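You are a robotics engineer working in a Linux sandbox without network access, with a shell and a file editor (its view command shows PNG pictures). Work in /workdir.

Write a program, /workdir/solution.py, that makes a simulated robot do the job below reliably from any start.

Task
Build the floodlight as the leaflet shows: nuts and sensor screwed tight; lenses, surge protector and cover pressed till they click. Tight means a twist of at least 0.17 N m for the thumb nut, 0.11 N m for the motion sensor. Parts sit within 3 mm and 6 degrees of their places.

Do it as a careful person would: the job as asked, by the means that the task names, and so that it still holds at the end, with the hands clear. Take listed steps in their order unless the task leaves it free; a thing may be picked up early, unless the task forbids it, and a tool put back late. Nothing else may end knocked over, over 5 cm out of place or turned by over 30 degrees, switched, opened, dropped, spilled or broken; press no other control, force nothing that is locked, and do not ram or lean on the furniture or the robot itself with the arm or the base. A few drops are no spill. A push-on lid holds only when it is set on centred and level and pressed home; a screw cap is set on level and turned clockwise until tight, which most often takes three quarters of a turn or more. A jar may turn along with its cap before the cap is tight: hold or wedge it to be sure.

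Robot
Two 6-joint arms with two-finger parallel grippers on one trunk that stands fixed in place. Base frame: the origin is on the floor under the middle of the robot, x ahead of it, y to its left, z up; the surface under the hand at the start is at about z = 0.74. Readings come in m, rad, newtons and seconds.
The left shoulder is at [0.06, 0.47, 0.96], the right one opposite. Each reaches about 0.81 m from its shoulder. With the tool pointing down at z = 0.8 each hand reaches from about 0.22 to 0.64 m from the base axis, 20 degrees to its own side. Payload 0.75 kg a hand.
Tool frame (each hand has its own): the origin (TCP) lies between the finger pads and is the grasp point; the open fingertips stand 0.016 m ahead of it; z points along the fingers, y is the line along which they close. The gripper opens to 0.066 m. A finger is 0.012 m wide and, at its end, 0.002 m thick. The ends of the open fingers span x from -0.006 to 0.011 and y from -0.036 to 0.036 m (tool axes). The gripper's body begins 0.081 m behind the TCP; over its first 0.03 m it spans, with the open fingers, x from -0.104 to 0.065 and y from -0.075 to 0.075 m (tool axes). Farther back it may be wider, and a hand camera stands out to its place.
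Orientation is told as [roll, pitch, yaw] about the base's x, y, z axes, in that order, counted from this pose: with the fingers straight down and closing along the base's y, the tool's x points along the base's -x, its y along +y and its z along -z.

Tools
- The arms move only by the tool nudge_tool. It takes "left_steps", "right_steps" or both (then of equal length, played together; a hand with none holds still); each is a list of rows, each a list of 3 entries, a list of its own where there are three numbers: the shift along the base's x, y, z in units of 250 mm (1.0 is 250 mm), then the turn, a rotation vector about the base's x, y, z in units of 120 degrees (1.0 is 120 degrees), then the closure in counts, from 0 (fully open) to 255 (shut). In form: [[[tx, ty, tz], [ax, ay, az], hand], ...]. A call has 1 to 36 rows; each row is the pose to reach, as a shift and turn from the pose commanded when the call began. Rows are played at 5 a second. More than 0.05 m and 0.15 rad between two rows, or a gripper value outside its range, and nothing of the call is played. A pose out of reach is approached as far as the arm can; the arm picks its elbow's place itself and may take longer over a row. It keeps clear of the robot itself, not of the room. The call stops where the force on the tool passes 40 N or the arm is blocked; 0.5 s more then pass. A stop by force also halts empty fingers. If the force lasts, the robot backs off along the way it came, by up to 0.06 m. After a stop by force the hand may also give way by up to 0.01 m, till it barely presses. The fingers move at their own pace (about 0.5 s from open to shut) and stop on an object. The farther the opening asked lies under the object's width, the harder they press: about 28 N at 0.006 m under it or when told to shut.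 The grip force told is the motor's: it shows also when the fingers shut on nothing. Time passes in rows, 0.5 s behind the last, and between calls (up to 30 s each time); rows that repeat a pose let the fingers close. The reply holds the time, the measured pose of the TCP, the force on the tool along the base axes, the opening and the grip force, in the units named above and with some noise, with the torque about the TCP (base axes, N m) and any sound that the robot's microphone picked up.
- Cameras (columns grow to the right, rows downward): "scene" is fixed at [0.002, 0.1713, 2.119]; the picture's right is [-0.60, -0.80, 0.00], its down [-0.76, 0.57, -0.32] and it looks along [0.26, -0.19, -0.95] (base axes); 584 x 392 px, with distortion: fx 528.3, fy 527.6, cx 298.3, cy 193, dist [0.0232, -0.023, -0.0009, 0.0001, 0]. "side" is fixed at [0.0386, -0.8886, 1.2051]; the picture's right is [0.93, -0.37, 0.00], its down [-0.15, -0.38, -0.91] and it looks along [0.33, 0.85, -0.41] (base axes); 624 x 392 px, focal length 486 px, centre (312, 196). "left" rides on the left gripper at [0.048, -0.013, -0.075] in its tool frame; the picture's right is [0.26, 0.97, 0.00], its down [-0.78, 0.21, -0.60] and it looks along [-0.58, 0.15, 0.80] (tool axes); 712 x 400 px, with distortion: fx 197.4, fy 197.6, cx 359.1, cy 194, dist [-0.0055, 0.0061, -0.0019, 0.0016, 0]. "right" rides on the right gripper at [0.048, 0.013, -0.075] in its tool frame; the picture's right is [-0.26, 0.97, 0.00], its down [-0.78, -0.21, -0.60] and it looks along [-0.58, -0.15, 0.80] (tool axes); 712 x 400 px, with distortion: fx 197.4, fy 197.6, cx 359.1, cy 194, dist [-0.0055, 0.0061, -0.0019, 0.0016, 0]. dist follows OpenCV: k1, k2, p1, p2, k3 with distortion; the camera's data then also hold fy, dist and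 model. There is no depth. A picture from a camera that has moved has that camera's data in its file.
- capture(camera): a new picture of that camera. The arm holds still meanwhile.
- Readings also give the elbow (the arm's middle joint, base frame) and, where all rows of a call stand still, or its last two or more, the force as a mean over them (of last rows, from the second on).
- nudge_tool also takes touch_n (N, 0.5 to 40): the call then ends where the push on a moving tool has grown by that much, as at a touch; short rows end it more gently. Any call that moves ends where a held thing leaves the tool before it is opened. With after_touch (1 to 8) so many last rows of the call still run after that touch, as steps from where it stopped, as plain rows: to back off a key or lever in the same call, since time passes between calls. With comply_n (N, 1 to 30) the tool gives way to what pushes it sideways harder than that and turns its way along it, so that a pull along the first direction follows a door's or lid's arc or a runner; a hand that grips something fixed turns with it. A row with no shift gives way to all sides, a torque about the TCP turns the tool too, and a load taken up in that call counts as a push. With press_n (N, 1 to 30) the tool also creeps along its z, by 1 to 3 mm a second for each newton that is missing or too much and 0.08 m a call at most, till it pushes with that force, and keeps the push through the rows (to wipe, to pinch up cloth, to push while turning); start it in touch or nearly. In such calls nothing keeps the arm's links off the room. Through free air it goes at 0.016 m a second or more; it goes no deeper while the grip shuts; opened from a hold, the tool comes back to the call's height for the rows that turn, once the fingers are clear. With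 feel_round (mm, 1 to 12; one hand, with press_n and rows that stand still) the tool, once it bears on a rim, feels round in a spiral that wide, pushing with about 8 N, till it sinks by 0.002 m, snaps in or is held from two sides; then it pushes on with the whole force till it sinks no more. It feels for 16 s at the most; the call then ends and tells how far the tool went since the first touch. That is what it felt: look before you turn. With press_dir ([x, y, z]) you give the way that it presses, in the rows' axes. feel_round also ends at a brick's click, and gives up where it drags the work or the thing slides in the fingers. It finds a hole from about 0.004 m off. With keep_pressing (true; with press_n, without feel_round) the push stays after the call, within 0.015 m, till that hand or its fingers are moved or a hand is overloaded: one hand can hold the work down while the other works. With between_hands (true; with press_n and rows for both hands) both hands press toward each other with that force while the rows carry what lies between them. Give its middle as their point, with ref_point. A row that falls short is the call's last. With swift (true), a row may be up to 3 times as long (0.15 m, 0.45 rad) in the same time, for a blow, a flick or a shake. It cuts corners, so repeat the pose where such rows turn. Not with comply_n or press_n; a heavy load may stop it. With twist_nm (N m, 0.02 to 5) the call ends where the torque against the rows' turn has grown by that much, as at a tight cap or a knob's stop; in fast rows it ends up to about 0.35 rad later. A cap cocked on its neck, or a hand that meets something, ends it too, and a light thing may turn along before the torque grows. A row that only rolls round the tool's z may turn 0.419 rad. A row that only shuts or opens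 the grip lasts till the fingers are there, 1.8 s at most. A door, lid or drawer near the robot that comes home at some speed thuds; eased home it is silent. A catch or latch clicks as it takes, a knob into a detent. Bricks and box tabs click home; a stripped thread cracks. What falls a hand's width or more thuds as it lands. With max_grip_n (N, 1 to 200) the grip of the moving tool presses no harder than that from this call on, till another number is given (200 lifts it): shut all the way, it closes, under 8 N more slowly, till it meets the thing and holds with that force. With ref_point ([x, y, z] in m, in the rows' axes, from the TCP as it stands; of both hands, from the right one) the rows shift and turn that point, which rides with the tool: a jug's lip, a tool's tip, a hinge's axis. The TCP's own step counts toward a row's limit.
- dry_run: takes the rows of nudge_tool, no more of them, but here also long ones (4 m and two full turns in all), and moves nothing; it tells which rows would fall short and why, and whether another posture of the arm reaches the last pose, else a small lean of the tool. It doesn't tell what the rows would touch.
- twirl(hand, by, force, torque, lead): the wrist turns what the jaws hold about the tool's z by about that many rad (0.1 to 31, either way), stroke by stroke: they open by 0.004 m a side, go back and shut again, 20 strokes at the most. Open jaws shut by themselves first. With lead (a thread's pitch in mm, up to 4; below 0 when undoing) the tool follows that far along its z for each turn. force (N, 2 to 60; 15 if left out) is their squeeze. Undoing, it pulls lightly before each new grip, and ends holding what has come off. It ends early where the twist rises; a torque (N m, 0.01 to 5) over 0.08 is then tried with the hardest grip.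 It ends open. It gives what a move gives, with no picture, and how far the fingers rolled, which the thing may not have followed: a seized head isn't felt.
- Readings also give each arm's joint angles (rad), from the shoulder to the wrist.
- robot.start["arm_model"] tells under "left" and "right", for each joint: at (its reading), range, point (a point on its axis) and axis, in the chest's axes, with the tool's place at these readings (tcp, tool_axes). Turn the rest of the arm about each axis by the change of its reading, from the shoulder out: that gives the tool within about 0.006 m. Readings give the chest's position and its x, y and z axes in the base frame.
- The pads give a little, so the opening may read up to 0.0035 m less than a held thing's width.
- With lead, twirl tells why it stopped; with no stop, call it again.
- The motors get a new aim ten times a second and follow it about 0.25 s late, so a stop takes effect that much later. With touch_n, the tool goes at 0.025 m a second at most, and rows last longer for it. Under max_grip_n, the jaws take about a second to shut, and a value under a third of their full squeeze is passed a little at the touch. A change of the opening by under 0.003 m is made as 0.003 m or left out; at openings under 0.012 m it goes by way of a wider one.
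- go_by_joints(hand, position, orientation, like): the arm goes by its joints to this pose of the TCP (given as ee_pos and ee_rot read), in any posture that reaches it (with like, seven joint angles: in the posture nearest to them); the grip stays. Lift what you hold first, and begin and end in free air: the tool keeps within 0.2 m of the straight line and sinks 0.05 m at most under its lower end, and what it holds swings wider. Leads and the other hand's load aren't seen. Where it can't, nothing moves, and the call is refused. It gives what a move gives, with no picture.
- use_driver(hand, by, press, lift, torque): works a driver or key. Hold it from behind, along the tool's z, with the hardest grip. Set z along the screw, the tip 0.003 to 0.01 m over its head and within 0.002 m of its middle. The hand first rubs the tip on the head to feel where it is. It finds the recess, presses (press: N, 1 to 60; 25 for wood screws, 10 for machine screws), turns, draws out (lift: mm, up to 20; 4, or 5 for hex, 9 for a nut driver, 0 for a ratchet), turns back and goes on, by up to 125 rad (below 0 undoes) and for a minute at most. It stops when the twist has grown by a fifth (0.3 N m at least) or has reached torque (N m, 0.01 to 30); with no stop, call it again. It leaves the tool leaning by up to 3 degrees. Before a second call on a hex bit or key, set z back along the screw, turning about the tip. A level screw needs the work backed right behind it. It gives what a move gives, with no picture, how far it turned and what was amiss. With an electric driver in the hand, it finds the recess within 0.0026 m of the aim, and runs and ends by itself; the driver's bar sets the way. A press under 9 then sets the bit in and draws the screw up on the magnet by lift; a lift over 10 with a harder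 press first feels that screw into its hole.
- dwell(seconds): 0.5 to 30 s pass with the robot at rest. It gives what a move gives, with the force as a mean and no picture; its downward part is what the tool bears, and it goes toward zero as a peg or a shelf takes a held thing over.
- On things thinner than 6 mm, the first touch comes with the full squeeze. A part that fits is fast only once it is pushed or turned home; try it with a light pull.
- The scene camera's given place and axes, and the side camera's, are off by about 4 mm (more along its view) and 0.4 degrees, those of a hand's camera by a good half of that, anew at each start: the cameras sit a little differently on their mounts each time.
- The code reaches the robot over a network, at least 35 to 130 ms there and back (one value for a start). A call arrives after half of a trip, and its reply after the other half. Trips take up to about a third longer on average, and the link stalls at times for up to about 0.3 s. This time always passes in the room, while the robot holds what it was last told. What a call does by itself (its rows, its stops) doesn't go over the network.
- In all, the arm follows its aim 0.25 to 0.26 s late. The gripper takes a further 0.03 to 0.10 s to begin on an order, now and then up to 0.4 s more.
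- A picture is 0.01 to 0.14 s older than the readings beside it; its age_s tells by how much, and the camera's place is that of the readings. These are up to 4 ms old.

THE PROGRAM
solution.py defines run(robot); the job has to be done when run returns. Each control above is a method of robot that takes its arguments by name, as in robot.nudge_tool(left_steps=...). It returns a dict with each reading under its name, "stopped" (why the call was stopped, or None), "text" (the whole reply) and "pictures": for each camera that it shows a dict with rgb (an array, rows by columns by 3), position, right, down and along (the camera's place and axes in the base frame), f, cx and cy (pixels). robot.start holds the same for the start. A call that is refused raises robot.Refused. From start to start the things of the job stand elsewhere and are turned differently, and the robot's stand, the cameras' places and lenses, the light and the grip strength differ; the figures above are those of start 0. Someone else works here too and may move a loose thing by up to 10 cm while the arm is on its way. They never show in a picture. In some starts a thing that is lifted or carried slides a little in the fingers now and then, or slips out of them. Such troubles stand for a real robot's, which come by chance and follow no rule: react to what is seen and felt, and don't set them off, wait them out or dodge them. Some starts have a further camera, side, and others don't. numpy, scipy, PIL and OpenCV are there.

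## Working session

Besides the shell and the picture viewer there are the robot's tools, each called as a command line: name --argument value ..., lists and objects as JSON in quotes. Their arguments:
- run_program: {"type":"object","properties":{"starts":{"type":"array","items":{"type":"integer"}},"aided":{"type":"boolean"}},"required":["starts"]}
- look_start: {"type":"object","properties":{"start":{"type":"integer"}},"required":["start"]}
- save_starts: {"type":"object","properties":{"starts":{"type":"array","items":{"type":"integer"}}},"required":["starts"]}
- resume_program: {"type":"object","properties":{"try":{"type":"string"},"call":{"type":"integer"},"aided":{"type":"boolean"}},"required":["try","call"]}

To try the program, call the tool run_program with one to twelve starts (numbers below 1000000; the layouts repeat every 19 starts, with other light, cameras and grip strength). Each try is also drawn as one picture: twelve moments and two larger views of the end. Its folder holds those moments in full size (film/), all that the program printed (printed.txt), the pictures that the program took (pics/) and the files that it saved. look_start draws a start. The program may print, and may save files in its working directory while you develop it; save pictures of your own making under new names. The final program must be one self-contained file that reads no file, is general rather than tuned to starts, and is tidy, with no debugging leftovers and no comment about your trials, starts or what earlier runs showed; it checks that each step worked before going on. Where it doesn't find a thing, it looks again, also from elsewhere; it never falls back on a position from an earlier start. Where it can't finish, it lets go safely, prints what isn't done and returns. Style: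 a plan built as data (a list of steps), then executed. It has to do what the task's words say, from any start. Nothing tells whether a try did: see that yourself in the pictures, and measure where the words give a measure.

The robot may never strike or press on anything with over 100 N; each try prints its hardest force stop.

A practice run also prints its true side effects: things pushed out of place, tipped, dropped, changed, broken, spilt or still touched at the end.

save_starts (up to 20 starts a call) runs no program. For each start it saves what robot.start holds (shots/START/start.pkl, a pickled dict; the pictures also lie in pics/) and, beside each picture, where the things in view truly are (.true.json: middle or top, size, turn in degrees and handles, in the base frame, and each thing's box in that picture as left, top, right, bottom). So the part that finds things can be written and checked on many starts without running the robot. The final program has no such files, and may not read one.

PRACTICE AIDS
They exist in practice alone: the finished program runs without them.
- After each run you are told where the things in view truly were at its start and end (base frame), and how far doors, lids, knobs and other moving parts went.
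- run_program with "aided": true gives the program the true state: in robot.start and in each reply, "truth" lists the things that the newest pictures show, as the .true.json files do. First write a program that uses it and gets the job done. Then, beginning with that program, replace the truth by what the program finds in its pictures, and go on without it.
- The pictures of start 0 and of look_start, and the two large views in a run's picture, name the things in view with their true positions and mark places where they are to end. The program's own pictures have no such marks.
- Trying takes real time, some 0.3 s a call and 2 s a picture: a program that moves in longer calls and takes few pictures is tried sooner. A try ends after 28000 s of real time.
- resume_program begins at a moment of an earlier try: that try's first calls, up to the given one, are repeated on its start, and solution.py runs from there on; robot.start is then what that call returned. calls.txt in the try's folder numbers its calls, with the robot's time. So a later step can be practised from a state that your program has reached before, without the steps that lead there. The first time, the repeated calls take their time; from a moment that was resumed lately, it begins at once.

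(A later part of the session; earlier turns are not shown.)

run_program --starts '[80,81,82,83,84,85,86,87,88,89,90,91]' --aided true

```text
start 80: the program ran to its end; ended at 1361 s after 880 calls; force stops 0; side effects: none; picture: runs/031_start80/film.png
truly, at the start (base frame, m): diode board middle [0.392, 0.352, 0.757], turned 0.0 degrees; lens plate middle [0.389, 0.415, 0.759], turned 0.0 degrees; lamp driver middle [0.34, -0.334, 0.751], turned 167.0 degrees; thumb nut middle [0.268, 0.205, 0.746], turned -18.0 degrees; thumb nut middle [0.463, 0.297, 0.746], turned 33.0 degrees; frosted lens middle [0.565, 0.114, 0.749], turned 130.0 degrees; frosted lens middle [0.285, -0.033, 0.749], turned 59.0 degrees; frosted lens middle [0.272, -0.375, 0.749], turned 100.0 degrees; frosted lens middle [0.277, 0.104, 0.749], turned 61.0 degrees; frosted lens middle [0.226, 0.111, 0.749], turned -19.0 degrees; surge protector middle [0.228, -0.029, 0.752], turned -15.0 degrees; gear cover middle [0.43, -0.177, 0.755], turned -87.0 degrees; motion sensor middle [0.415, -0.323, 0.755], turned -106.0 degrees; floodlight body middle [0.422, 0.099, 0.766], turned -90.0 degrees; leaflet middle [0.735, 0.144, 0.873], turned -87.0 degrees
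truly, at the end (base frame, m): diode board middle [0.382, 0.088, 0.774], turned -91.0 degrees; lens plate middle [0.383, 0.09, 0.779], turned -91.0 degrees; lamp driver middle [0.458, 0.156, 0.774], turned -91.0 degrees; thumb nut middle [0.382, 0.001, 0.788], turned -50.0 degrees; thumb nut middle [0.384, 0.177, 0.788], turned 63.0 degrees; frosted lens middle [0.384, 0.15, 0.785], turned 73.0 degrees; frosted lens middle [0.383, 0.06, 0.785], turned 73.0 degrees; frosted lens middle [0.382, 0.03, 0.785], turned -171.0 degrees; frosted lens middle [0.383, 0.09, 0.785], turned 60.0 degrees; frosted lens middle [0.383, 0.12, 0.785], turned 104.0 degrees; surge protector middle [0.458, 0.094, 0.775], turned -1.0 degrees; gear cover middle [0.458, 0.137, 0.778], turned -91.0 degrees; motion sensor middle [0.457, 0.016, 0.786], turned -11.0 degrees
Trouble: the left arm has stopped in row 6 (left hand): the held thing left the tool; the commanded pose is now the measured one
Trouble: the thumb nut sits askew in the fingers
Trouble: the thumb nut sits askew in the fingers
Trouble: the body isn't seen
Trouble: the thumb nut sits askew in the fingers
Trouble: the thumb nut sits askew in the fingers
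The floodlight is built.
calls 880 clock 1361.3

start 81: the program ran to its end; ended at 996 s after 707 calls; force stops 0; side effects: none; picture: runs/031_start81/film.png
truly, at the start (base frame, m): diode board middle [0.392, 0.302, 0.757], turned 0.0 degrees; lens plate middle [0.392, 0.378, 0.759], turned 0.0 degrees; lamp driver middle [0.433, -0.215, 0.751], turned 5.0 degrees; thumb nut middle [0.253, 0.284, 0.746], turned -168.0 degrees; thumb nut middle [0.297, -0.192, 0.746], turned 12.0 degrees; frosted lens middle [0.292, -0.012, 0.749], turned 48.0 degrees; frosted lens middle [0.348, -0.231, 0.749], turned -67.0 degrees; frosted lens middle [0.241, -0.092, 0.749], turned 168.0 degrees; frosted lens middle [0.519, -0.249, 0.749], turned -64.0 degrees; frosted lens middle [0.419, -0.13, 0.749], turned 0.0 degrees; surge protector middle [0.506, -0.306, 0.752], turned 105.0 degrees; gear cover middle [0.392, -0.346, 0.755], turned -77.0 degrees; motion sensor middle [0.262, -0.329, 0.755], turned -133.0 degrees; floodlight body middle [0.422, 0.049, 0.766], turned -90.0 degrees; leaflet middle [0.689, 0.148, 0.873], turned -102.0 degrees
truly, at the end (base frame, m): diode board middle [0.385, 0.037, 0.774], turned -91.0 degrees; lens plate middle [0.384, 0.036, 0.779], turned -91.0 degrees; lamp driver middle [0.46, 0.104, 0.774], turned 89.0 degrees; thumb nut middle [0.385, 0.125, 0.788], turned 155.0 degrees; thumb nut middle [0.382, -0.051, 0.788], turned -153.0 degrees; frosted lens middle [0.385, 0.096, 0.785], turned 17.0 degrees; frosted lens middle [0.384, 0.006, 0.785], turned -38.0 degrees; frosted lens middle [0.385, 0.066, 0.785], turned -118.0 degrees; frosted lens middle [0.384, -0.024, 0.785], turned -5.0 degrees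; frosted lens middle [0.384, 0.036, 0.785], turned 44.0 degrees; surge protector middle [0.459, 0.042, 0.775], turned 89.0 degrees; gear cover middle [0.46, 0.085, 0.778], turned -91.0 degrees; motion sensor middle [0.458, -0.036, 0.786], turned -48.0 degrees
The floodlight is built.
calls 707 clock 996.0

start 82: the program ran to its end; ended at 873 s after 602 calls; force stops 0; side effects: none; picture: runs/031_start82/film.png
truly, at the start (base frame, m): diode board middle [0.342, 0.152, 0.757], turned 0.0 degrees; lens plate middle [0.342, 0.228, 0.759], turned 0.0 degrees; lamp driver middle [0.379, -0.382, 0.751], turned 125.0 degrees; thumb nut middle [0.248, -0.259, 0.746], turned -7.0 degrees; thumb nut middle [0.227, -0.049, 0.746], turned 172.0 degrees; frosted lens middle [0.516, -0.166, 0.749], turned 149.0 degrees; frosted lens middle [0.447, 0.094, 0.749], turned 156.0 degrees; frosted lens middle [0.209, -0.311, 0.749], turned 98.0 degrees; frosted lens middle [0.205, -0.252, 0.749], turned -175.0 degrees; frosted lens middle [0.485, -0.216, 0.749], turned -97.0 degrees; surge protector middle [0.311, -0.289, 0.752], turned 40.0 degrees; gear cover middle [0.533, -0.348, 0.755], turned -121.0 degrees; motion sensor middle [0.231, -0.43, 0.755], turned 132.0 degrees; floodlight body middle [0.372, -0.101, 0.766], turned -90.0 degrees; leaflet middle [0.666, -0.054, 0.873], turned -88.0 degrees
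truly, at the end (base frame, m): diode board middle [0.334, -0.111, 0.774], turned -90.0 degrees; lens plate middle [0.334, -0.111, 0.779], turned -90.0 degrees; lamp driver middle [0.409, -0.042, 0.774], turned -90.0 degrees; thumb nut middle [0.333, -0.198, 0.788], turned -12.0 degrees; thumb nut middle [0.334, -0.022, 0.788], turned 30.0 degrees; frosted lens middle [0.334, -0.081, 0.785], turned -167.0 degrees; frosted lens middle [0.335, -0.051, 0.785], turned 111.0 degrees; frosted lens middle [0.334, -0.171, 0.785], turned -172.0 degrees; frosted lens middle [0.334, -0.141, 0.785], turned -115.0 degrees; frosted lens middle [0.334, -0.111, 0.785], turned -52.0 degrees; surge protector middle [0.409, -0.104, 0.775], turned 90.0 degrees; gear cover middle [0.409, -0.062, 0.778], turned -90.0 degrees; motion sensor middle [0.409, -0.182, 0.786], turned 164.0 degrees; open polybag middle [0.363, 0.86, 0.779]
Trouble: the lens isn't where it was seen
The floodlight is built.
calls 602 clock 872.7

start 83: the program ran to its end; ended at 1451 s after 936 calls; force stops 1, the hardest at 40 N; side effects: none; picture: runs/031_start83/film.png
truly, at the start (base frame, m): diode board middle [0.392, 0.252, 0.757], turned 0.0 degrees; lens plate middle [0.39, 0.315, 0.759], turned 3.0 degrees; lamp driver middle [0.397, -0.234, 0.751], turned -64.0 degrees; thumb nut middle [0.279, 0.127, 0.746], turned 25.0 degrees; thumb nut middle [0.254, -0.07, 0.746], turned -15.0 degrees; frosted lens middle [0.273, -0.2, 0.749], turned 50.0 degrees; frosted lens middle [0.519, -0.224, 0.749], turned 79.0 degrees; frosted lens middle [0.263, -0.371, 0.749], turned -162.0 degrees; frosted lens middle [0.244, -0.145, 0.749], turned 88.0 degrees; frosted lens middle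 [0.244, 0.059, 0.749], turned 62.0 degrees; surge protector middle [0.4, -0.394, 0.752], turned 6.0 degrees; gear cover middle [0.495, -0.327, 0.755], turned -75.0 degrees; motion sensor middle [0.467, -0.223, 0.755], turned -23.0 degrees; floodlight body middle [0.422, -0.001, 0.766], turned -90.0 degrees; leaflet middle [0.714, -0.131, 0.873], turned -81.0 degrees
truly, at the end (base frame, m): diode board middle [0.383, -0.014, 0.774], turned 89.0 degrees; lens plate middle [0.383, -0.014, 0.779], turned -91.0 degrees; lamp driver middle [0.458, 0.055, 0.774], turned -91.0 degrees; thumb nut middle [0.383, 0.075, 0.788], turned -122.0 degrees; thumb nut middle [0.381, -0.101, 0.788], turned -36.0 degrees; frosted lens middle [0.383, -0.014, 0.785], turned 81.0 degrees; frosted lens middle [0.383, -0.044, 0.785], turned 124.0 degrees; frosted lens middle [0.382, -0.074, 0.785], turned -103.0 degrees; frosted lens middle [0.383, 0.016, 0.785], turned 13.0 degrees; frosted lens middle [0.384, 0.046, 0.785], turned 123.0 degrees; surge protector middle [0.457, -0.008, 0.775], turned 90.0 degrees; gear cover middle [0.458, 0.035, 0.778], turned -91.0 degrees; motion sensor middle [0.456, -0.086, 0.786], turned -22.0 degrees; open polybag middle [0.412, 0.96, 0.779]
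Trouble: the left arm has stopped in row 10 (left hand): the held thing left the tool; the commanded pose is now the measured one
Trouble: the left arm has stopped in row 1 (left hand): the force on the tool passed its limit at 40 N (the readings are from after the stop); the commanded pose is now the measured one
Trouble: the thumb nut isn't where it was seen
Trouble: the thumb nut sits askew in the fingers
Trouble: the thumb nut sits askew in the fingers
Trouble: the right arm has stopped in row 6 (right hand): the held thing left the tool; the commanded pose is now the measured one
The floodlight is built.
calls 936 clock 1450.7

start 84: the program ran to its end; ended at 1144 s after 732 calls; force stops 0; side effects: none; picture: runs/031_start84/film.png
truly, at the start (base frame, m): diode board middle [0.392, 0.252, 0.757], turned 0.0 degrees; lens plate middle [0.392, 0.328, 0.759], turned 0.0 degrees; lamp driver middle [0.36, -0.233, 0.751], turned 165.0 degrees; thumb nut middle [0.567, 0.104, 0.746], turned -121.0 degrees; thumb nut middle [0.227, 0.09, 0.746], turned 98.0 degrees; frosted lens middle [0.262, 0.198, 0.749], turned 115.0 degrees; frosted lens middle [0.323, 0.194, 0.749], turned -81.0 degrees; frosted lens middle [0.532, -0.006, 0.749], turned -134.0 degrees; frosted lens middle [0.377, -0.455, 0.749], turned -96.0 degrees; frosted lens middle [0.494, -0.207, 0.749], turned -109.0 degrees; surge protector middle [0.241, -0.359, 0.752], turned -65.0 degrees; gear cover middle [0.491, -0.357, 0.755], turned 164.0 degrees; motion sensor middle [0.339, -0.388, 0.755], turned 73.0 degrees; floodlight body middle [0.422, -0.001, 0.766], turned -90.0 degrees
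truly, at the end (base frame, m): diode board middle [0.383, -0.011, 0.774], turned -91.0 degrees; lens plate middle [0.382, -0.011, 0.779], turned -91.0 degrees; lamp driver middle [0.459, 0.055, 0.774], turned -91.0 degrees; thumb nut middle [0.38, -0.099, 0.788], turned 172.0 degrees; thumb nut middle [0.385, 0.077, 0.788], turned -156.0 degrees; frosted lens middle [0.383, 0.049, 0.785], turned 83.0 degrees; frosted lens middle [0.383, 0.019, 0.785], turned -38.0 degrees; frosted lens middle [0.382, -0.011, 0.785], turned -28.0 degrees; frosted lens middle [0.381, -0.071, 0.785], turned -8.0 degrees; frosted lens middle [0.381, -0.041, 0.785], turned -66.0 degrees; surge protector middle [0.457, -0.007, 0.775], turned -92.0 degrees; gear cover middle [0.459, 0.036, 0.778], turned -91.0 degrees; motion sensor middle [0.455, -0.085, 0.786], turned 101.0 degrees; open polybag middle [0.412, 0.96, 0.779]
Trouble: the thumb nut isn't where it was seen
The floodlight is built.
calls 732 clock 1143.7

start 85: the program ran to its end; ended at 1081 s after 771 calls; force stops 0; side effects: none; picture: runs/031_start85/film.png
truly, at the start (base frame, m): diode board middle [0.392, 0.352, 0.757], turned 0.0 degrees; lens plate middle [0.392, 0.428, 0.759], turned 0.0 degrees; lamp driver middle [0.3, -0.122, 0.751], turned -44.0 degrees; thumb nut middle [0.237, 0.331, 0.746], turned -44.0 degrees; thumb nut middle [0.549, -0.09, 0.746], turned -89.0 degrees; frosted lens middle [0.248, 0.25, 0.749], turned -136.0 degrees; frosted lens middle [0.265, 0.002, 0.749], turned 116.0 degrees; frosted lens middle [0.437, -0.114, 0.749], turned -105.0 degrees; frosted lens middle [0.378, -0.328, 0.749], turned 88.0 degrees; frosted lens middle [0.549, 0.005, 0.749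], turned 133.0 degrees; surge protector middle [0.351, -0.21, 0.752], turned 62.0 degrees; gear cover middle [0.459, -0.209, 0.755], turned -136.0 degrees; motion sensor middle [0.278, -0.28, 0.755], turned -145.0 degrees; floodlight body middle [0.422, 0.099, 0.766], turned -90.0 degrees
truly, at the end (base frame, m): diode board middle [0.382, 0.094, 0.774], turned -91.0 degrees; lens plate middle [0.382, 0.093, 0.779], turned -91.0 degrees; lamp driver middle [0.458, 0.16, 0.774], turned -91.0 degrees; thumb nut middle [0.383, 0.181, 0.788], turned 60.0 degrees; thumb nut middle [0.38, 0.005, 0.788], turned -91.0 degrees; frosted lens middle [0.383, 0.153, 0.785], turned 164.0 degrees; frosted lens middle [0.382, 0.093, 0.785], turned 101.0 degrees; frosted lens middle [0.382, 0.063, 0.785], turned -75.0 degrees; frosted lens middle [0.381, 0.033, 0.785], turned 147.0 degrees; frosted lens middle [0.383, 0.123, 0.785], turned 65.0 degrees; surge protector middle [0.457, 0.098, 0.775], turned 89.0 degrees; gear cover middle [0.458, 0.14, 0.778], turned -91.0 degrees; motion sensor middle [0.456, 0.02, 0.786], turned -101.0 degrees
The floodlight is built.
calls 771 clock 1080.7

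start 86: the program ran to its end; ended at 574 s after 374 calls; force stops 11, the hardest at 40 N; side effects: none; picture: runs/031_start86/film.png
truly, at the start (base frame, m): diode board middle [0.392, 0.152, 0.757], turned 0.0 degrees; lens plate middle [0.392, 0.228, 0.759], turned 0.0 degrees; lamp driver middle [0.387, -0.337, 0.751], turned -96.0 degrees; thumb nut middle [0.49, 0.095, 0.746], turned 151.0 degrees; thumb nut middle [0.244, 0.033, 0.746], turned -37.0 degrees; frosted lens middle [0.542, -0.094, 0.749], turned -22.0 degrees; frosted lens middle [0.233, -0.07, 0.749], turned 133.0 degrees; frosted lens middle [0.257, -0.145, 0.749], turned -25.0 degrees; frosted lens middle [0.504, -0.294, 0.749], turned 20.0 degrees; frosted lens middle [0.229, -0.211, 0.749], turned -152.0 degrees; surge protector middle [0.261, -0.491, 0.752], turned 148.0 degrees; gear cover middle [0.475, -0.485, 0.755], turned 111.0 degrees; motion sensor middle [0.511, -0.37, 0.755], turned -165.0 degrees; floodlight body middle [0.422, -0.101, 0.766], turned -90.0 degrees; leaflet middle [0.703, -0.132, 0.873], turned -98.0 degrees
truly, at the end (base frame, m): diode board middle [0.334, -0.118, 0.774], turned -72.0 degrees; lens plate middle [0.334, -0.117, 0.779], turned -72.0 degrees; lamp driver middle [0.387, -0.337, 0.751], turned -96.0 degrees; thumb nut middle [0.306, -0.034, 0.79], turned 113.0 degrees; thumb nut middle [0.361, -0.201, 0.788], turned -141.0 degrees; frosted lens middle [0.542, -0.094, 0.749], turned -22.0 degrees; frosted lens middle [0.233, -0.07, 0.749], turned 133.0 degrees; frosted lens middle [0.257, -0.145, 0.749], turned -25.0 degrees; frosted lens middle [0.504, -0.294, 0.749], turned 20.0 degrees; frosted lens middle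 [0.229, -0.211, 0.749], turned -152.0 degrees; surge protector middle [0.261, -0.491, 0.752], turned 148.0 degrees; gear cover middle [0.475, -0.485, 0.755], turned 111.0 degrees; motion sensor middle [0.511, -0.37, 0.755], turned -165.0 degrees
Trouble: the right arm has stopped in row 7 (right hand): the held thing left the tool; the commanded pose is now the measured one
Trouble: the right arm has stopped in row 5 (right hand): the force on the tool passed its limit at 40 N (the readings are from after the stop); the commanded pose is now the measured one
Trouble: the right arm has stopped in row 4 (right hand): the force on the tool passed its limit at 40 N (the readings are from after the stop); the commanded pose is now the measured one
Trouble: the right arm has stopped in row 4 (right hand): the force on the tool passed its limit at 40 N (the readings are from after the stop); the commanded pose is now the measured one
Trouble: the right arm has stopped in row 5 (right hand): the force on the tool passed its limit at 40 N (the readings are from after the stop); the commanded pose is now the measured one
Trouble: the right arm has stopped in row 5 (right hand): the force on the tool passed its limit at 40 N (the readings are from after the stop); the commanded pose is now the measured one
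Trouble: the right arm has stopped in row 4 (right hand): the force on the tool passed its limit at 40 N (the readings are from after the stop); the commanded pose is now the measured one
Trouble: the right arm has stopped in row 4 (right hand): the force on the tool passed its limit at 40 N (the readings are from after the stop); the commanded pose is now the measured one
Trouble: the right arm has stopped in row 4 (right hand): the force on the tool passed its limit at 40 N (the readings are from after the stop); the commanded pose is now the measured one
Trouble: the right arm has stopped in row 4 (right hand): the force on the tool passed its limit at 40 N (the readings are from after the stop); the commanded pose is now the measured one
Trouble: the right arm has stopped in row 4 (right hand): the force on the tool passed its limit at 40 N (the readings are from after the stop); the commanded pose is now the measured one
Trouble: the right arm has stopped in row 4 (right hand): the force on the tool passed its limit at 40 N (the readings are from after the stop); the commanded pose is now the measured one
Not done: thumb nut, lens, lens, lens, lens, lens, surge protector, lamp driver, gear cover, motion sensor
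calls 374 clock 574.3

start 87: the program ran to its end; ended at 1060 s after 567 calls; force stops 0; side effects: flood nut is still touched; picture: runs/031_start87/film.png
truly, at the start (base frame, m): diode board middle [0.392, 0.352, 0.757], turned 0.0 degrees; lens plate middle [0.392, 0.428, 0.759], turned 0.0 degrees; lamp driver middle [0.412, -0.141, 0.751], turned -142.0 degrees; thumb nut middle [0.271, 0.046, 0.746], turned -122.0 degrees; thumb nut middle [0.283, 0.196, 0.746], turned 54.0 degrees; frosted lens middle [0.336, -0.133, 0.749], turned 12.0 degrees; frosted lens middle [0.251, -0.101, 0.749], turned 152.0 degrees; frosted lens middle [0.567, 0.021, 0.749], turned -70.0 degrees; frosted lens middle [0.232, -0.044, 0.749], turned -82.0 degrees; frosted lens middle [0.302, -0.071, 0.749], turned -170.0 degrees; surge protector middle [0.427, -0.226, 0.752], turned 105.0 degrees; gear cover middle [0.529, -0.261, 0.755], turned 4.0 degrees; motion sensor middle [0.335, -0.361, 0.755], turned -139.0 degrees; floodlight body middle [0.422, 0.099, 0.766], turned -90.0 degrees; leaflet middle [0.749, 0.053, 0.873], turned -92.0 degrees
truly, at the end (base frame, m): diode board middle [0.386, 0.089, 0.774], turned -90.0 degrees; lens plate middle [0.386, 0.089, 0.779], turned -90.0 degrees; lamp driver middle [0.412, -0.141, 0.751], turned -142.0 degrees; thumb nut middle [0.385, 0.002, 0.788], turned 140.0 degrees; thumb nut middle [0.098, 0.127, 0.056], turned -9.0 degrees; frosted lens middle [0.336, -0.133, 0.749], turned 12.0 degrees; frosted lens middle [0.251, -0.101, 0.749], turned 152.0 degrees; frosted lens middle [0.567, 0.021, 0.749], turned -70.0 degrees; frosted lens middle [0.232, -0.044, 0.749], turned -82.0 degrees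; frosted lens middle [0.302, -0.071, 0.749], turned -170.0 degrees; surge protector middle [0.427, -0.226, 0.752], turned 105.0 degrees; gear cover middle [0.529, -0.261, 0.755], turned 4.0 degrees; motion sensor middle [0.335, -0.361, 0.755], turned -139.0 degrees
Trouble: the left arm has stopped in row 1 (left hand): the held thing left the tool; the commanded pose is now the measured one
Trouble: the left arm has stopped in row 12 (left hand): the held thing left the tool; the commanded pose is now the measured one
Trouble: the thumb nut sits askew in the fingers
Trouble: the thumb nut doesn't go in
Trouble: the left arm has stopped in row 9 (left hand): the held thing left the tool; the commanded pose is now the measured one
Trouble: the thumb nut isn't where it was seen
Trouble: the thumb nut isn't where it was seen
Trouble: the thumb nut isn't where it was seen
Trouble: the thumb nut isn't where it was seen
Trouble: the thumb nut isn't where it was seen
Trouble: the thumb nut isn't where it was seen
Trouble: the thumb nut isn't where it was seen
Trouble: the thumb nut isn't where it was seen
Trouble: the thumb nut isn't where it was seen
Trouble: no thumb nut is found
Trouble: no thumb nut is found
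Not done: thumb nut, lens, lens, lens, lens, lens, surge protector, lamp driver, gear cover, motion sensor
calls 567 clock 1060.2

start 88: the program ran to its end; ended at 1063 s after 692 calls; force stops 0; side effects: none; picture: runs/031_start88/film.png
truly, at the start (base frame, m): diode board middle [0.342, 0.202, 0.757], turned 0.0 degrees; lens plate middle [0.34, 0.269, 0.759], turned 4.0 degrees; lamp driver middle [0.534, -0.103, 0.751], turned 6.0 degrees; thumb nut middle [0.248, 0.033, 0.746], turned 36.0 degrees; thumb nut middle [0.209, 0.097, 0.746], turned 82.0 degrees; frosted lens middle [0.227, -0.238, 0.749], turned 132.0 degrees; frosted lens middle [0.53, -0.016, 0.749], turned 154.0 degrees; frosted lens middle [0.262, -0.362, 0.749], turned -145.0 degrees; frosted lens middle [0.443, -0.306, 0.749], turned -38.0 degrees; frosted lens middle [0.283, -0.485, 0.749], turned -138.0 degrees; surge protector middle [0.342, -0.329, 0.752], turned 171.0 degrees; gear cover middle [0.413, -0.419, 0.755], turned 93.0 degrees; motion sensor middle [0.537, -0.281, 0.755], turned -60.0 degrees; floodlight body middle [0.372, -0.051, 0.766], turned -90.0 degrees; leaflet middle [0.697, -0.072, 0.873], turned -91.0 degrees
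truly, at the end (base frame, m): diode board middle [0.336, -0.059, 0.774], turned -90.0 degrees; lens plate middle [0.336, -0.061, 0.779], turned -90.0 degrees; lamp driver middle [0.534, -0.103, 0.751], turned 6.0 degrees; thumb nut middle [0.336, -0.148, 0.788], turned 21.0 degrees; thumb nut middle [0.336, 0.028, 0.788], turned -179.0 degrees; frosted lens middle [0.179, -0.204, 0.749], turned 123.0 degrees; frosted lens middle [0.335, -0.031, 0.785], turned -175.0 degrees; frosted lens middle [0.336, -0.091, 0.785], turned -98.0 degrees; frosted lens middle [0.336, -0.061, 0.785], turned 7.0 degrees; frosted lens middle [0.336, -0.121, 0.785], turned -54.0 degrees; surge protector middle [0.342, -0.329, 0.752], turned 171.0 degrees; gear cover middle [0.413, -0.419, 0.755], turned 93.0 degrees; motion sensor middle [0.537, -0.281, 0.755], turned -60.0 degrees; open polybag middle [0.363, 0.91, 0.779]
Trouble: the lens isn't where it was seen
Trouble: the lens isn't where it was seen
Trouble: the lens isn't where it was seen
Trouble: no lens is found
Trouble: no lens is found
Trouble: no lens is found
Trouble: no lens is found
Trouble: no lens is found
Trouble: no lens is found
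Trouble: no lens is found
Trouble: no lens is found
Trouble: no lens is found
Trouble: no lens is found
Not done: lens, surge protector, lamp driver, gear cover, motion sensor
calls 692 clock 1062.5

start 89: the program ran to its end; ended at 1006 s after 697 calls; force stops 0; side effects: none; picture: runs/031_start89/film.png
truly, at the start (base frame, m): diode board middle [0.392, 0.252, 0.757], turned 0.0 degrees; lens plate middle [0.392, 0.328, 0.759], turned 0.0 degrees; lamp driver middle [0.261, -0.177, 0.751], turned 61.0 degrees; thumb nut middle [0.423, 0.196, 0.746], turned 34.0 degrees; thumb nut middle [0.493, -0.211, 0.746], turned -79.0 degrees; frosted lens middle [0.258, -0.041, 0.749], turned 178.0 degrees; frosted lens middle [0.286, 0.005, 0.749], turned 56.0 degrees; frosted lens middle [0.573, 0.02, 0.749], turned 83.0 degrees; frosted lens middle [0.281, -0.282, 0.749], turned -125.0 degrees; frosted lens middle [0.353, -0.223, 0.749], turned -21.0 degrees; surge protector middle [0.273, -0.428, 0.752], turned -112.0 degrees; gear cover middle [0.475, -0.381, 0.755], turned 30.0 degrees; motion sensor middle [0.513, -0.292, 0.755], turned -170.0 degrees; floodlight body middle [0.422, -0.001, 0.766], turned -90.0 degrees; leaflet middle [0.725, -0.087, 0.873], turned -96.0 degrees
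truly, at the end (base frame, m): diode board middle [0.381, -0.009, 0.774], turned -91.0 degrees; lens plate middle [0.381, -0.01, 0.779], turned -91.0 degrees; lamp driver middle [0.458, 0.056, 0.774], turned 89.0 degrees; thumb nut middle [0.383, 0.078, 0.788], turned -123.0 degrees; thumb nut middle [0.379, -0.098, 0.788], turned -82.0 degrees; frosted lens middle [0.381, -0.01, 0.785], turned -138.0 degrees; frosted lens middle [0.382, 0.02, 0.785], turned 55.0 degrees; frosted lens middle [0.383, 0.05, 0.785], turned -8.0 degrees; frosted lens middle [0.38, -0.07, 0.785], turned -80.0 degrees; frosted lens middle [0.381, -0.04, 0.785], turned 8.0 degrees; surge protector middle [0.456, -0.005, 0.775], turned -91.0 degrees; gear cover middle [0.457, 0.037, 0.778], turned 89.0 degrees; motion sensor middle [0.455, -0.083, 0.786], turned -139.0 degrees; open polybag middle [0.412, 0.96, 0.779]
The floodlight is built.
calls 697 clock 1006.2

start 90: the program ran to its end; ended at 1068 s after 709 calls; force stops 0; side effects: none; picture: runs/031_start90/film.png
truly, at the start (base frame, m): diode board middle [0.392, 0.302, 0.757], turned 0.0 degrees; lens plate middle [0.392, 0.378, 0.759], turned 0.0 degrees; lamp driver middle [0.475, -0.429, 0.751], turned -160.0 degrees; thumb nut middle [0.24, -0.037, 0.746], turned 91.0 degrees; thumb nut middle [0.447, -0.213, 0.746], turned 147.0 degrees; frosted lens middle [0.379, -0.27, 0.749], turned -162.0 degrees; frosted lens middle [0.25, 0.217, 0.749], turned 24.0 degrees; frosted lens middle [0.551, -0.028, 0.749], turned -178.0 degrees; frosted lens middle [0.315, -0.257, 0.749], turned 74.0 degrees; frosted lens middle [0.303, -0.069, 0.749], turned 96.0 degrees; surge protector middle [0.296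, -0.204, 0.752], turned 76.0 degrees; gear cover middle [0.377, -0.374, 0.755], turned -92.0 degrees; motion sensor middle [0.614, -0.207, 0.755], turned 170.0 degrees; floodlight body middle [0.422, 0.049, 0.766], turned -90.0 degrees; leaflet middle [0.7, 0.107, 0.873], turned -90.0 degrees
truly, at the end (base frame, m): diode board middle [0.385, 0.038, 0.774], turned -90.0 degrees; lens plate middle [0.385, 0.039, 0.779], turned -90.0 degrees; lamp driver middle [0.459, 0.107, 0.774], turned -91.0 degrees; thumb nut middle [0.385, 0.127, 0.788], turned -170.0 degrees; thumb nut middle [0.384, -0.049, 0.788], turned 146.0 degrees; frosted lens middle [0.384, -0.021, 0.785], turned -103.0 degrees; frosted lens middle [0.385, 0.099, 0.785], turned -36.0 degrees; frosted lens middle [0.385, 0.069, 0.785], turned -148.0 degrees; frosted lens middle [0.385, 0.009, 0.785], turned 105.0 degrees; frosted lens middle [0.385, 0.039, 0.785], turned 96.0 degrees; surge protector middle [0.459, 0.044, 0.775], turned -1.0 degrees; gear cover middle [0.46, 0.087, 0.778], turned -90.0 degrees; motion sensor middle [0.459, -0.034, 0.786], turned -167.0 degrees
The floodlight is built.
calls 709 clock 1068.4

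start 91: the program ran to its end; ended at 1008 s after 692 calls; force stops 0; side effects: none; picture: runs/031_start91/film.png
truly, at the start (base frame, m): diode board middle [0.395, 0.358, 0.757], turned 4.0 degrees; lens plate middle [0.392, 0.428, 0.759], turned 0.0 degrees; lamp driver middle [0.562, -0.097, 0.751], turned -136.0 degrees; thumb nut middle [0.264, 0.297, 0.746], turned 90.0 degrees; thumb nut middle [0.253, 0.181, 0.746], turned 78.0 degrees; frosted lens middle [0.272, 0.047, 0.749], turned -103.0 degrees; frosted lens middle [0.298, 0.202, 0.749], turned -176.0 degrees; frosted lens middle [0.287, -0.195, 0.749], turned 9.0 degrees; frosted lens middle [0.334, -0.387, 0.749], turned 31.0 degrees; frosted lens middle [0.257, -0.268, 0.749], turned -67.0 degrees; surge protector middle [0.462, -0.154, 0.752], turned 97.0 degrees; gear cover middle [0.458, -0.279, 0.755], turned 71.0 degrees; motion sensor middle [0.4, -0.16, 0.755], turned -131.0 degrees; floodlight body middle [0.422, 0.099, 0.766], turned -90.0 degrees; leaflet middle [0.741, -0.005, 0.873], turned -97.0 degrees
truly, at the end (base frame, m): diode board middle [0.38, 0.091, 0.774], turned -90.0 degrees; lens plate middle [0.381, 0.091, 0.779], turned -90.0 degrees; lamp driver middle [0.456, 0.159, 0.774], turned -90.0 degrees; thumb nut middle [0.381, 0.179, 0.788], turned 45.0 degrees; thumb nut middle [0.38, 0.003, 0.788], turned 153.0 degrees; frosted lens middle [0.382, 0.121, 0.785], turned -103.0 degrees; frosted lens middle [0.382, 0.151, 0.785], turned 139.0 degrees; frosted lens middle [0.381, 0.091, 0.785], turned 10.0 degrees; frosted lens middle [0.381, 0.031, 0.785], turned 91.0 degrees; frosted lens middle [0.381, 0.061, 0.785], turned -96.0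 degrees; surge protector middle [0.456, 0.097, 0.775], turned 180.0 degrees; gear cover middle [0.456, 0.139, 0.778], turned 90.0 degrees; motion sensor middle [0.455, 0.019, 0.786], turned -103.0 degrees
The floodlight is built.
calls 692 clock 1008.0
```

```bash
cd /workdir; grep -n "STEP\|TROUBLE" runs/031_start86/log.txt | cut -c1-120 | head -8; ./lg 031_start86 3 4 "fit body" | cut -c1-190 | head -120
```

```text
28:  26   55.1 STEP 0 diode board
69:  55   96.3 STEP 1 lens plate
145: 110  175.6 STEP 2 thumb nut
267: 220  342.2 STEP 3 thumb nut
393: 329  508.5 TROUBLE the right arm has stopped in row 7 (right hand): the held thing left the tool; the commanded pos
416: 347  535.0 TROUBLE the right arm has stopped in row 5 (right hand): the force on the tool passed its limit at 40 N 
419: 349  537.5 TROUBLE the right arm has stopped in row 4 (right hand): the force on the tool passed its limit at 40 N 
422: 351  540.0 TROUBLE the right arm has stopped in row 4 (right hand): the force on the tool passed its limit at 40 N 
 220 342.2 STEP 3 thumb nut
 221 345.9 mv r [298. -598. 1011.] miss [-2.2 1.9 1.4 -0.4 -0.6 -0.1] e [4 4 16 -1 -6 4]
 222 345.9 SURVEY 10 of 10 [] body [423.5 -112.4 -0. ] []
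 222 345.9 PICK thumb nut [492. 92. 740.] tilt 0 left lean 4 yaw -45.00 cost 2.33
 223 353.8 mv l [485. 97. 812.] miss [-3.9 2.5 -4.4 0.7 0.6 0. ] e [2 4 21 -2 0 3]
 224 353.8 fit nut/1 0.96 [-1.2 -0.2 -0.3 0. 0. 0. ]
 224 353.8 found 0.96 [492.7 93. 739.7] slant 0 true [-1.2 -1.1 0.3 0. 151. ]
 225 355.6 mv l [490. 93. 776.] miss [-1.6 -0.3 -1.9 0.4 0.3 0.1] e [5 11 10 -3 8 5]
 226 355.6 fit nut/1 0.91 [0.3 0.1 0.3 0.1 -0. -0. ]
 226 355.6 found 0.91 [492.5 92.8 740. ] slant 0 true [-1. -0.9 -0. 0. 151. ]
 227 357.3 mv l [491. 92. 765.] miss [-0.7 -1.6 0.6 -0.1 0. 0. ] e [2 6 0 2 3 2]
 228 358.1 st [-0.6 0.1 -0.8 0. ] e [1 3 6 2 -2 2] F [2 -3 3]
 229 359.0 st 0 [-1. 1.1 -0.4 -0. ] e [1 14 7 2 2 2] F [2 -2 0]
 230 359.8 st [-1.1 1. -1.3 -0.1] e [1 14 8 0 6 1] F [-1 0 1]
 231 360.8 st [-0.2 0.1 -0.5 -0.1] e [1 15 4 1 10 -1] F [-4 4 2]
 232 361.6 st 0 [1.4 -1.1 -0.1 0. ] e [1 14 8 1 -3 -1] F [7 -7 1]
 233 363.1 open (0,) 23.60 32.90
 233 363.1 PUT [276. 0. 740.] tilt 0
 234 367.9 mv l [276. -1. 773.] miss [-0.2 -0.2 -0.7 0. 0.1 -0. ] e [0 7 3 2 0 -1]
 235 368.8 st 1 [-0.9 0.7 14.1 0. ] e [1 2 8 1 -4 0] F [2 -3 3] z 7.1 true [0.3 0.2 -0.1 1. 136. ]
 236 369.7 st 1 [-0.9 1.2 8.7 0. ] e [0 4 7 1 -3 0] F [-1 2 4] z 1.7 true [0.4 -0.3 -0.7 1. 136. ]
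 237 370.6 st 1 [-1.1 1.8 7.2 -0.1] e [0 -5 9 1 6 -2] F [-4 10 11] z 0.2 true [0.6 0.1 -0.2 1. 136. ]
 238 371.4 st 1 [-1. 1.6 7.1 -0.1] e [0 -6 7 1 9 -2] F [-5 12 13] z 0.1 true [0.5 -0.7 -0.1 1. 136. ]
 238 371.4 LEFT 7.00
 239 372.4 st 0 [-0.2 0.2 0.1 0.1] e [0 13 9 1 2 0] F [-4 10 1]
 240 373.9 open (31.599999999999998,) 31.50 0.00
 241 375.7 mv l [276. 1. 803.] miss [0.5 0.3 -1.8 -0. -0.2 0. ] e [-1 34 19 -3 -6 1]
 241 375.7 PICK thumb nut [275. 2. 740.] tilt 0 right lean 0 yaw 60.00 cost 0.96
 242 380.3 mv l [298. 599. 1014.] miss [-2.3 -1.1 4.3 0.3 -0.5 0.1] e [2 5 6 -1 5 1]
 243 384.4 mv r [272. -3. 812.] miss [-1.6 -2.4 -4.2 -0.4 0.1 -0. ] e [1 7 15 -1 -6 2]
 244 384.4 fit nut/1 0.99 [-0.1 -0.1 -0.9 -0. 0. 0. ]
 244 384.4 found 0.99 [274.8 1.5 739.1] slant 0 true [0.7 0.4 0.9 0. 136. ]
 245 386.3 mv r [275. 2. 776.] miss [-0.3 0.4 -1.1 -0.1 -0. 0. ] e [2 8 14 -1 -1 1]
 246 386.3 fit nut/0 0.98 [-0.1 0.2 0. -0. 0.1 -0. ]
 246 386.3 found 0.98 [274.8 1.7 739.1] slant 0 true [0.7 0.2 0.9 0. 136. ]
 247 387.9 mv r [275. 3. 763.] miss [0.4 1.4 -0.1 0.2 -0.2 0. ] e [1 6 5 -2 -4 2]
 248 388.8 st [-0.4 -0.5 -1.5 0.1] e [0 7 6 1 -3 -1] F [-3 -7 3]
 249 389.6 st 0 [0.3 -0.4 -0.1 0. ] e [0 14 6 -2 1 0] F [1 4 1]
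 250 391.1 open (0,) 23.60 33.00
 251 394.5 mv r [387. -26. 833.] miss [1.1 -0.9 0.4 0.1 -0. -0.3] e [-3 15 14 1 -4 2]
 252 394.5 fit nut/1 0.97 [-0.4 -0.4 1. 0.1 -0.1 -0. ]
 252 394.5 held [0.1 0.4 17.2] part [-35.9 87.8 75.3 0.2 -0.1 -30.1] true [1.2 0.5 -0.3 0. 136. ]
 253 397.0 mv r [386. -24. 818.] miss [-1. 1.1 -1.7 0.1 0. -0. ] e [4 7 18 2 -6 2]
 254 397.0 fit nut/1 0.94 [-0.2 -0.1 0.3 0. -0. -0. ]
 254 397.0 held [0.2 0.5 16.9] part [-37.6 89.1 60.4 -0.5 0.8 -30. ] true [1. 1.1 -1.4 1. 136. ]
 255 398.4 st [0.5 0.5 1.4 0.2] e [3 6 10 1 2 -3] F [-5 -8 3] z 57.6 true [1.3 0.4 -0.6 1. 136. ]
 256 399.4 st [1.3 1.2 3.6 -0. ] e [3 16 0 0 9 -1] F [-12 -16 2] z 59.8 true [1.5 0.8 -0.8 1. 136. ]
 257 400.5 st [-0.4 -1.2 -4.9 -0.2] e [2 7 12 1 -3 0] F [-10 -13 1] z 51.2 true [1.2 1.1 -1.2 2. 136. ]
 258 401.8 st [-2.1 -1.3 -5.1 -0. ] e [4 44 9 -1 2 3] F [7 11 -6] z 51.0 true [1.9 1.3 -1. 0. 137. ]
 259 402.7 st [-0.1 0.1 0. -0. ] e [2 45 7 4 4 -1] F [0 2 -7] z 56.2 true [1.9 0.8 -1.2 1. 136. ]
 260 404.1 st 1 [1.4 0.5 0.7 -0.2] e [2 0 8 1 -3 3] F [-10 -15 6] z 50.9 true [1.4 0.4 -0.9 1. 136. ]
 261 405.0 st 1 [1.5 0.5 10.6 -0.3] e [2 -4 4 -1 6 6] F [-1 -1 11] z 50.8 true [1.3 0.4 -0.8 1. 136. ]
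 262 405.8 st 1 [1.6 0.7 10.5 -0.3] e [2 -7 6 0 4 5] F [-3 -4 11] z 50.7 true [1.2 1.2 -0.7 0. 137. ]
 262 405.8 LEFT 10.32
 263 407.9 mv r [387. -25. 816.] miss [-0.1 0.3 -3.2 -0.2 0.2 -0.4] e [0 44 7 1 5 7]
 264 407.9 fit nut/0 0.95 [-0. -0. 0.2 0. -0. -0. ]
 264 407.9 held [0.2 0.5 16.7] part [-35.6 89.2 59.2 -0.9 0.9 -30.6] true [1.7 0.6 -1.2 1. 137. ]
 265 409.8 st [1.7 2.2 3.9 -0.1] e [-1 24 4 1 -1 3] F [0 0 -2] z 59.9 true [1.9 0.3 -0.9 0. 137. ]
 266 410.8 st [0.4 0.4 -0.7 -0.1] e [0 4 7 0 -4 5] F [2 2 4] z 55.4 true [1.1 1.1 -1.4 1. 137. ]
 267 411.7 st 1 [-1. -0.5 -1.3 -0. ] e [1 6 4 0 1 6] F [-6 -8 5] z 48.8 true [1.6 0. -0.8 0. 137. ]
 268 412.5 st 1 [-0.9 -0.4 8.6 -0. ] e [1 -5 3 0 11 6] F [-11 -15 11] z 48.7 true [1.5 -0.1 -0.7 0. 137. ]
 269 413.4 st 1 [-0.8 -0.3 8.7 -0. ] e [0 -7 5 1 9 6] F [-8 -11 12] z 48.7 true [1.3 -0.2 -0.7 0. 137. ]
 270 414.2 st 4 [-0.7 -0.4 8.5 -0. ] e [0 -12 1 1 9 5] F [-5 -8 17] z 48.6 true [1.2 -0.2 -0.6 0. 137. ]
 270 414.2 LEFT 7.33
 271 415.5 st 0 [-0.2 -0. 0.2 -0.1] e [1 15 4 0 5 7] F [-6 -8 1] z 48.8 true [1.5 -0.1 -0.8 0. 137. ]
 272 416.7 open (0,) 23.90 11.50
 273 419.2 turn -2.81 2.81 g 11.60 w 23.9 tq -0.00 e [1 14 8 -2 1 0] at [0.1 -1.2 6.9] [0.5 -0.5 4.9 0. -22. ]
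 274 420.4 open (40.5,) 41.00 0.00
 275 421.2 st 0 [-0. -0. -0. -0.] e [1 14 8 -2 1 0] F [-6 -7 0] z 48.3 true [0.4 0.4 -1.3 0. -22. ]
 276 425.0 turn 5.40 2.81 g 0.10 w 41.0 tq -0.07 e [0 15 1 -1 5 7] at [0.3 -0.5 8. ] [0.5 -0.5 4.9 0. -22. ]
 278 428.0 st [-0.7 -0.3 -3.7 0.1] e [1 10 2 0 3 5] F [-6 -7 3] z 42.0 true [0.9 1. 5. 0. -22. ]
 279 429.2 st [-1.2 -1.1 -4.3 0. ] e [1 42 0 2 6 4] F [12 15 -5] z 41.4 true [1.4 1.8 5.6 0. -22. ]
 280 430.1 st [0.1 -0.8 -0.7 0. ] e [0 41 4 -1 4 4] F [11 13 -5] z 45.0 true [0. 1.4 2. 0. -22. ]
 281 431.1 st 0 [-0.1 1.2 0.1 0. ] e [1 24 3 2 0 3] F [6 6 -1] z 45.1 true [0.1 0.2 1.9 0. -22. ]
 282 433.4 open (0,) 23.90 7.60
 283 437.0 turn -5.41 8.21 g 9.30 w 23.9 tq 0.01 e [3 23 7 0 0 -1] at [-0.8 -0.6 4.3] [-0.5 0.1 5.6 0. 33. ]
 284 438.3 open (40.5,) 41.00 0.00
 285 439.3 st [-0.2 -0.9 -4.4 -0.1] e [2 42 6 -2 -2 5] F [9 12 -6] z 45.8 true [-0.7 1. 1.2 0. 33. ]
 286 440.1 st [-0.7 -1.2 -2. -0.1] e [3 47 2 -3 6 6] F [0 1 -8] z 48.2 true [-0.3 1.4 -1.2 0. 33. ]
 287 441.2 st 0 [1.5 2. 4.4 0.1] e [2 17 0 -3 6 5] F [-10 -14 0] z 52.6 true [-1.9 -0.8 -5.6 0. 33. ]
 288 444.9 turn 5.41 8.21 g 0.10 w 41.0 tq -0.10 e [2 18 5 -3 3 10] at [0.7 0.3 10.4] [-0.5 0.1 5.6 0. 33. ]
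 290 447.2 st [-0.3 -0.1 -0.5 0.3] e [1 5 3 2 3 3] F [0 2 4] z 45.2 true [-0.1 0.8 1.8 0. 33. ]
 291 448.0 st 0 [-0.4 -0.4 -1.1 0.1] e [1 14 7 0 0 3] F [3 4 1] z 44.1 true [0.3 1.2 2.9 0. 33. ]
 292 450.3 open (0,) 23.90 8.30
 293 453.9 turn -5.41 13.63 g 9.00 w 23.9 tq 0.08 e [2 16 4 -2 5 -8] at [-0.2 -1.2 3.2] [-0.1 0.3 4.6 0. 90. ]
 294 455.1 open (40.5,) 41.00 0.10
 295 456.2 st [-0.2 -0.4 -4.7 -0.2] e [2 42 1 -2 3 1] F [11 17 -6] z 45.5 true [-0.4 0.7 0.5 0. 90. ]
 296 457.1 st [0.7 0.6 0.1 -0.2] e [1 41 3 -2 -1 3] F [12 16 -6] z 50.3 true [-1.3 -0.3 -4.3 0. 90. ]
 297 458.1 st 0 [-1. -1.1 -1.9 0. ] e [2 24 10 -3 -5 4] F [1 2 -2] z 48.4 true [-0.2 0.9 -2.4 0. 90. ]
 298 461.8 turn 5.41 13.63 g 0.10 w 41.0 tq -0.07 e [1 23 7 0 3 7] at [-0.5 -1.4 9.3] [-0.1 0.3 4.6 0. 90. ]
 300 464.0 st [-0.7 -1.1 -2.3 0.1] e [1 7 7 -1 4 6] F [-5 -6 3] z 43.5 true [0.4 2.1 2.5 0. 90. ]
 301 464.9 st [-0.4 -1. -2.6 0.1] e [1 15 6 -1 8 4] F [-4 -5 1] z 43.2 true [0.2 2.1 2.8 0. 90. ]
 302 465.9 st [0.2 0. -1.7 0.1] e [2 38 4 -3 6 5] F [-2 -3 -5] z 44.1 true [-0.5 1. 1.9 0. 90. ]
 303 466.7 st 0 [0.8 1.1 -0. -0. ] e [2 25 2 -3 5 5] F [4 7 -1] z 44.1 true [-1.3 -0.1 1.9 0. 90. ]
 304 469.0 open (0,) 23.90 9.10
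 305 472.6 turn -5.41 19.03 g 8.80 w 23.9 tq 0.04 e [3 23 12 -1 -1 -4] at [-0.8 0. 1.7] [0. 0.5 3.5 0. 137. ]
 306 473.9 open (40.5,) 41.00 0.10
 307 474.9 st [-0.1 0.7 -2.7 0. ] e [3 38 10 -1 -5 4] F [7 12 -7] z 47.6 true [-0.4 -0.2 -2.6 0. 137. ]
 308 476.1 st 0 [-0.1 -0.7 -2. 0.1] e [2 23 19 0 -11 0] F [3 4 -4] z 45.6 true [-0.3 0.5 -0.6 0. 137. ]
 309 477.2 st [-1.1 -1.6 -2.6 -0.1] e [2 41 14 0 0 3] F [1 2 -8] z 47.7 true [0.7 2.2 -2.7 0. 137. ]
 310 478.2 st 0 [1.4 1.6 1.4 0. ] e [2 24 10 -1 2 3] F [1 2 -2] z 49.1 true [-0.8 0.5 -4.1 0. 137. ]
 311 481.9 turn 5.41 19.03 g 0.00 w 41.0 tq -0.04 e [1 23 10 0 -2 4] at [0.3 0.8 8.9] [0. 0.5 3.5 0. 137. ]
 313 484.2 st [0.3 -0.6 -1.3 0.1] e [1 2 15 -1 -7 1] F [-4 -6 3] z 44.5 true [-0.4 1.7 0.5 0. 137. ]
 314 485.1 st 0 [-0.7 -0.8 0.8 -0. ] e [1 15 10 -2 3 3] F [-10 -14 0] z 45.3 true [0.4 2.6 -0.3 0. 137. ]
 315 487.3 open (0,) 24.30 8.80
 316 491.0 turn -5.41 24.44 g 9.20 w 24.3 tq 0.03 e [2 16 13 0 -3 -3] at [-0.2 -1. 3.7] [0.2 0.6 2.5 0. -173. ]
 317 492.2 open (40.5,) 40.30 0.00
 318 493.4 st [-0.7 -1.6 -3.5 -0. ] e [2 44 6 -2 5 2] F [1 1 -8] z 46.8 true [0.6 2.3 -2.8 0. -173. ]
 319 494.5 st 0 [1.6 1.9 0.4 0. ] e [1 24 5 -2 3 2] F [-4 -6 -1] z 47.2 true [-1.1 0.2 -3.2 0. -173. ]
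 320 498.1 turn 5.41 24.44 g 0.00 w 40.3 tq -0.08 e [1 23 6 -2 2 7] at [0.7 0.7 6.7] [0.2 0.6 2.5 0. -173. ]
 322 500.1 st [-0.3 -0.7 -0.9 0.1] e [2 22 13 -2 -5 7] F [11 15 -1] z 44.9 true [0.2 1.9 -0.9 0. -173. ]
 323 501.0 st 0 [-0.5 -1.3 0.1 0.1] e [1 22 13 -3 0 6] F [-7 -9 -2] z 45.0 true [0.7 3.3 -1. 0. -173. ]
 324 501.9 st [-0.4 -1. 0.5 0.1] e [1 21 11 -4 6 6] F [-7 -9 -1] z 46.2 true [0.3 2.3 -2.2 0. -173. ]
 325 502.7 st [0.1 -0.6 1.1 0.1] e [1 21 8 -6 10 6] F [-7 -9 -1] z 46.8 true [-0.3 1.9 -2.8 0. -173. ]
 326 503.5 st 0 [0.5 1.5 1.2 -0. ] e [1 22 3 -2 10 4] F [-6 -8 0] z 48.0 true [-0.7 0.3 -4. 0. -173. ]
 327 505.6 open (0,) 24.30 8.40
 328 507.7 TEXT nudge_tool ['stopped in row 7 (right hand): the held thing left the tool; the commanded pose is now the measured one']
 329 508.5 TROUBLE the right arm has stopped in row 7 (right hand): the held thing left the tool; the commanded pose is now the measured one
 330 509.6 st 1 [4.2 -5.5 6.8 21.1] e [0 -5 8 0 8 -2] F [-10 -14 12] z 46.2 true [2.9 14.2 -2.2 0. 110. ]
 331 510.4 st 1 [4.2 -5.5 6.8 21.2] e [-1 -5 6 2 10 -5] F [-8 -9 13] z 46.2 true [3. 14.2 -2.2 0. 110. ]
```

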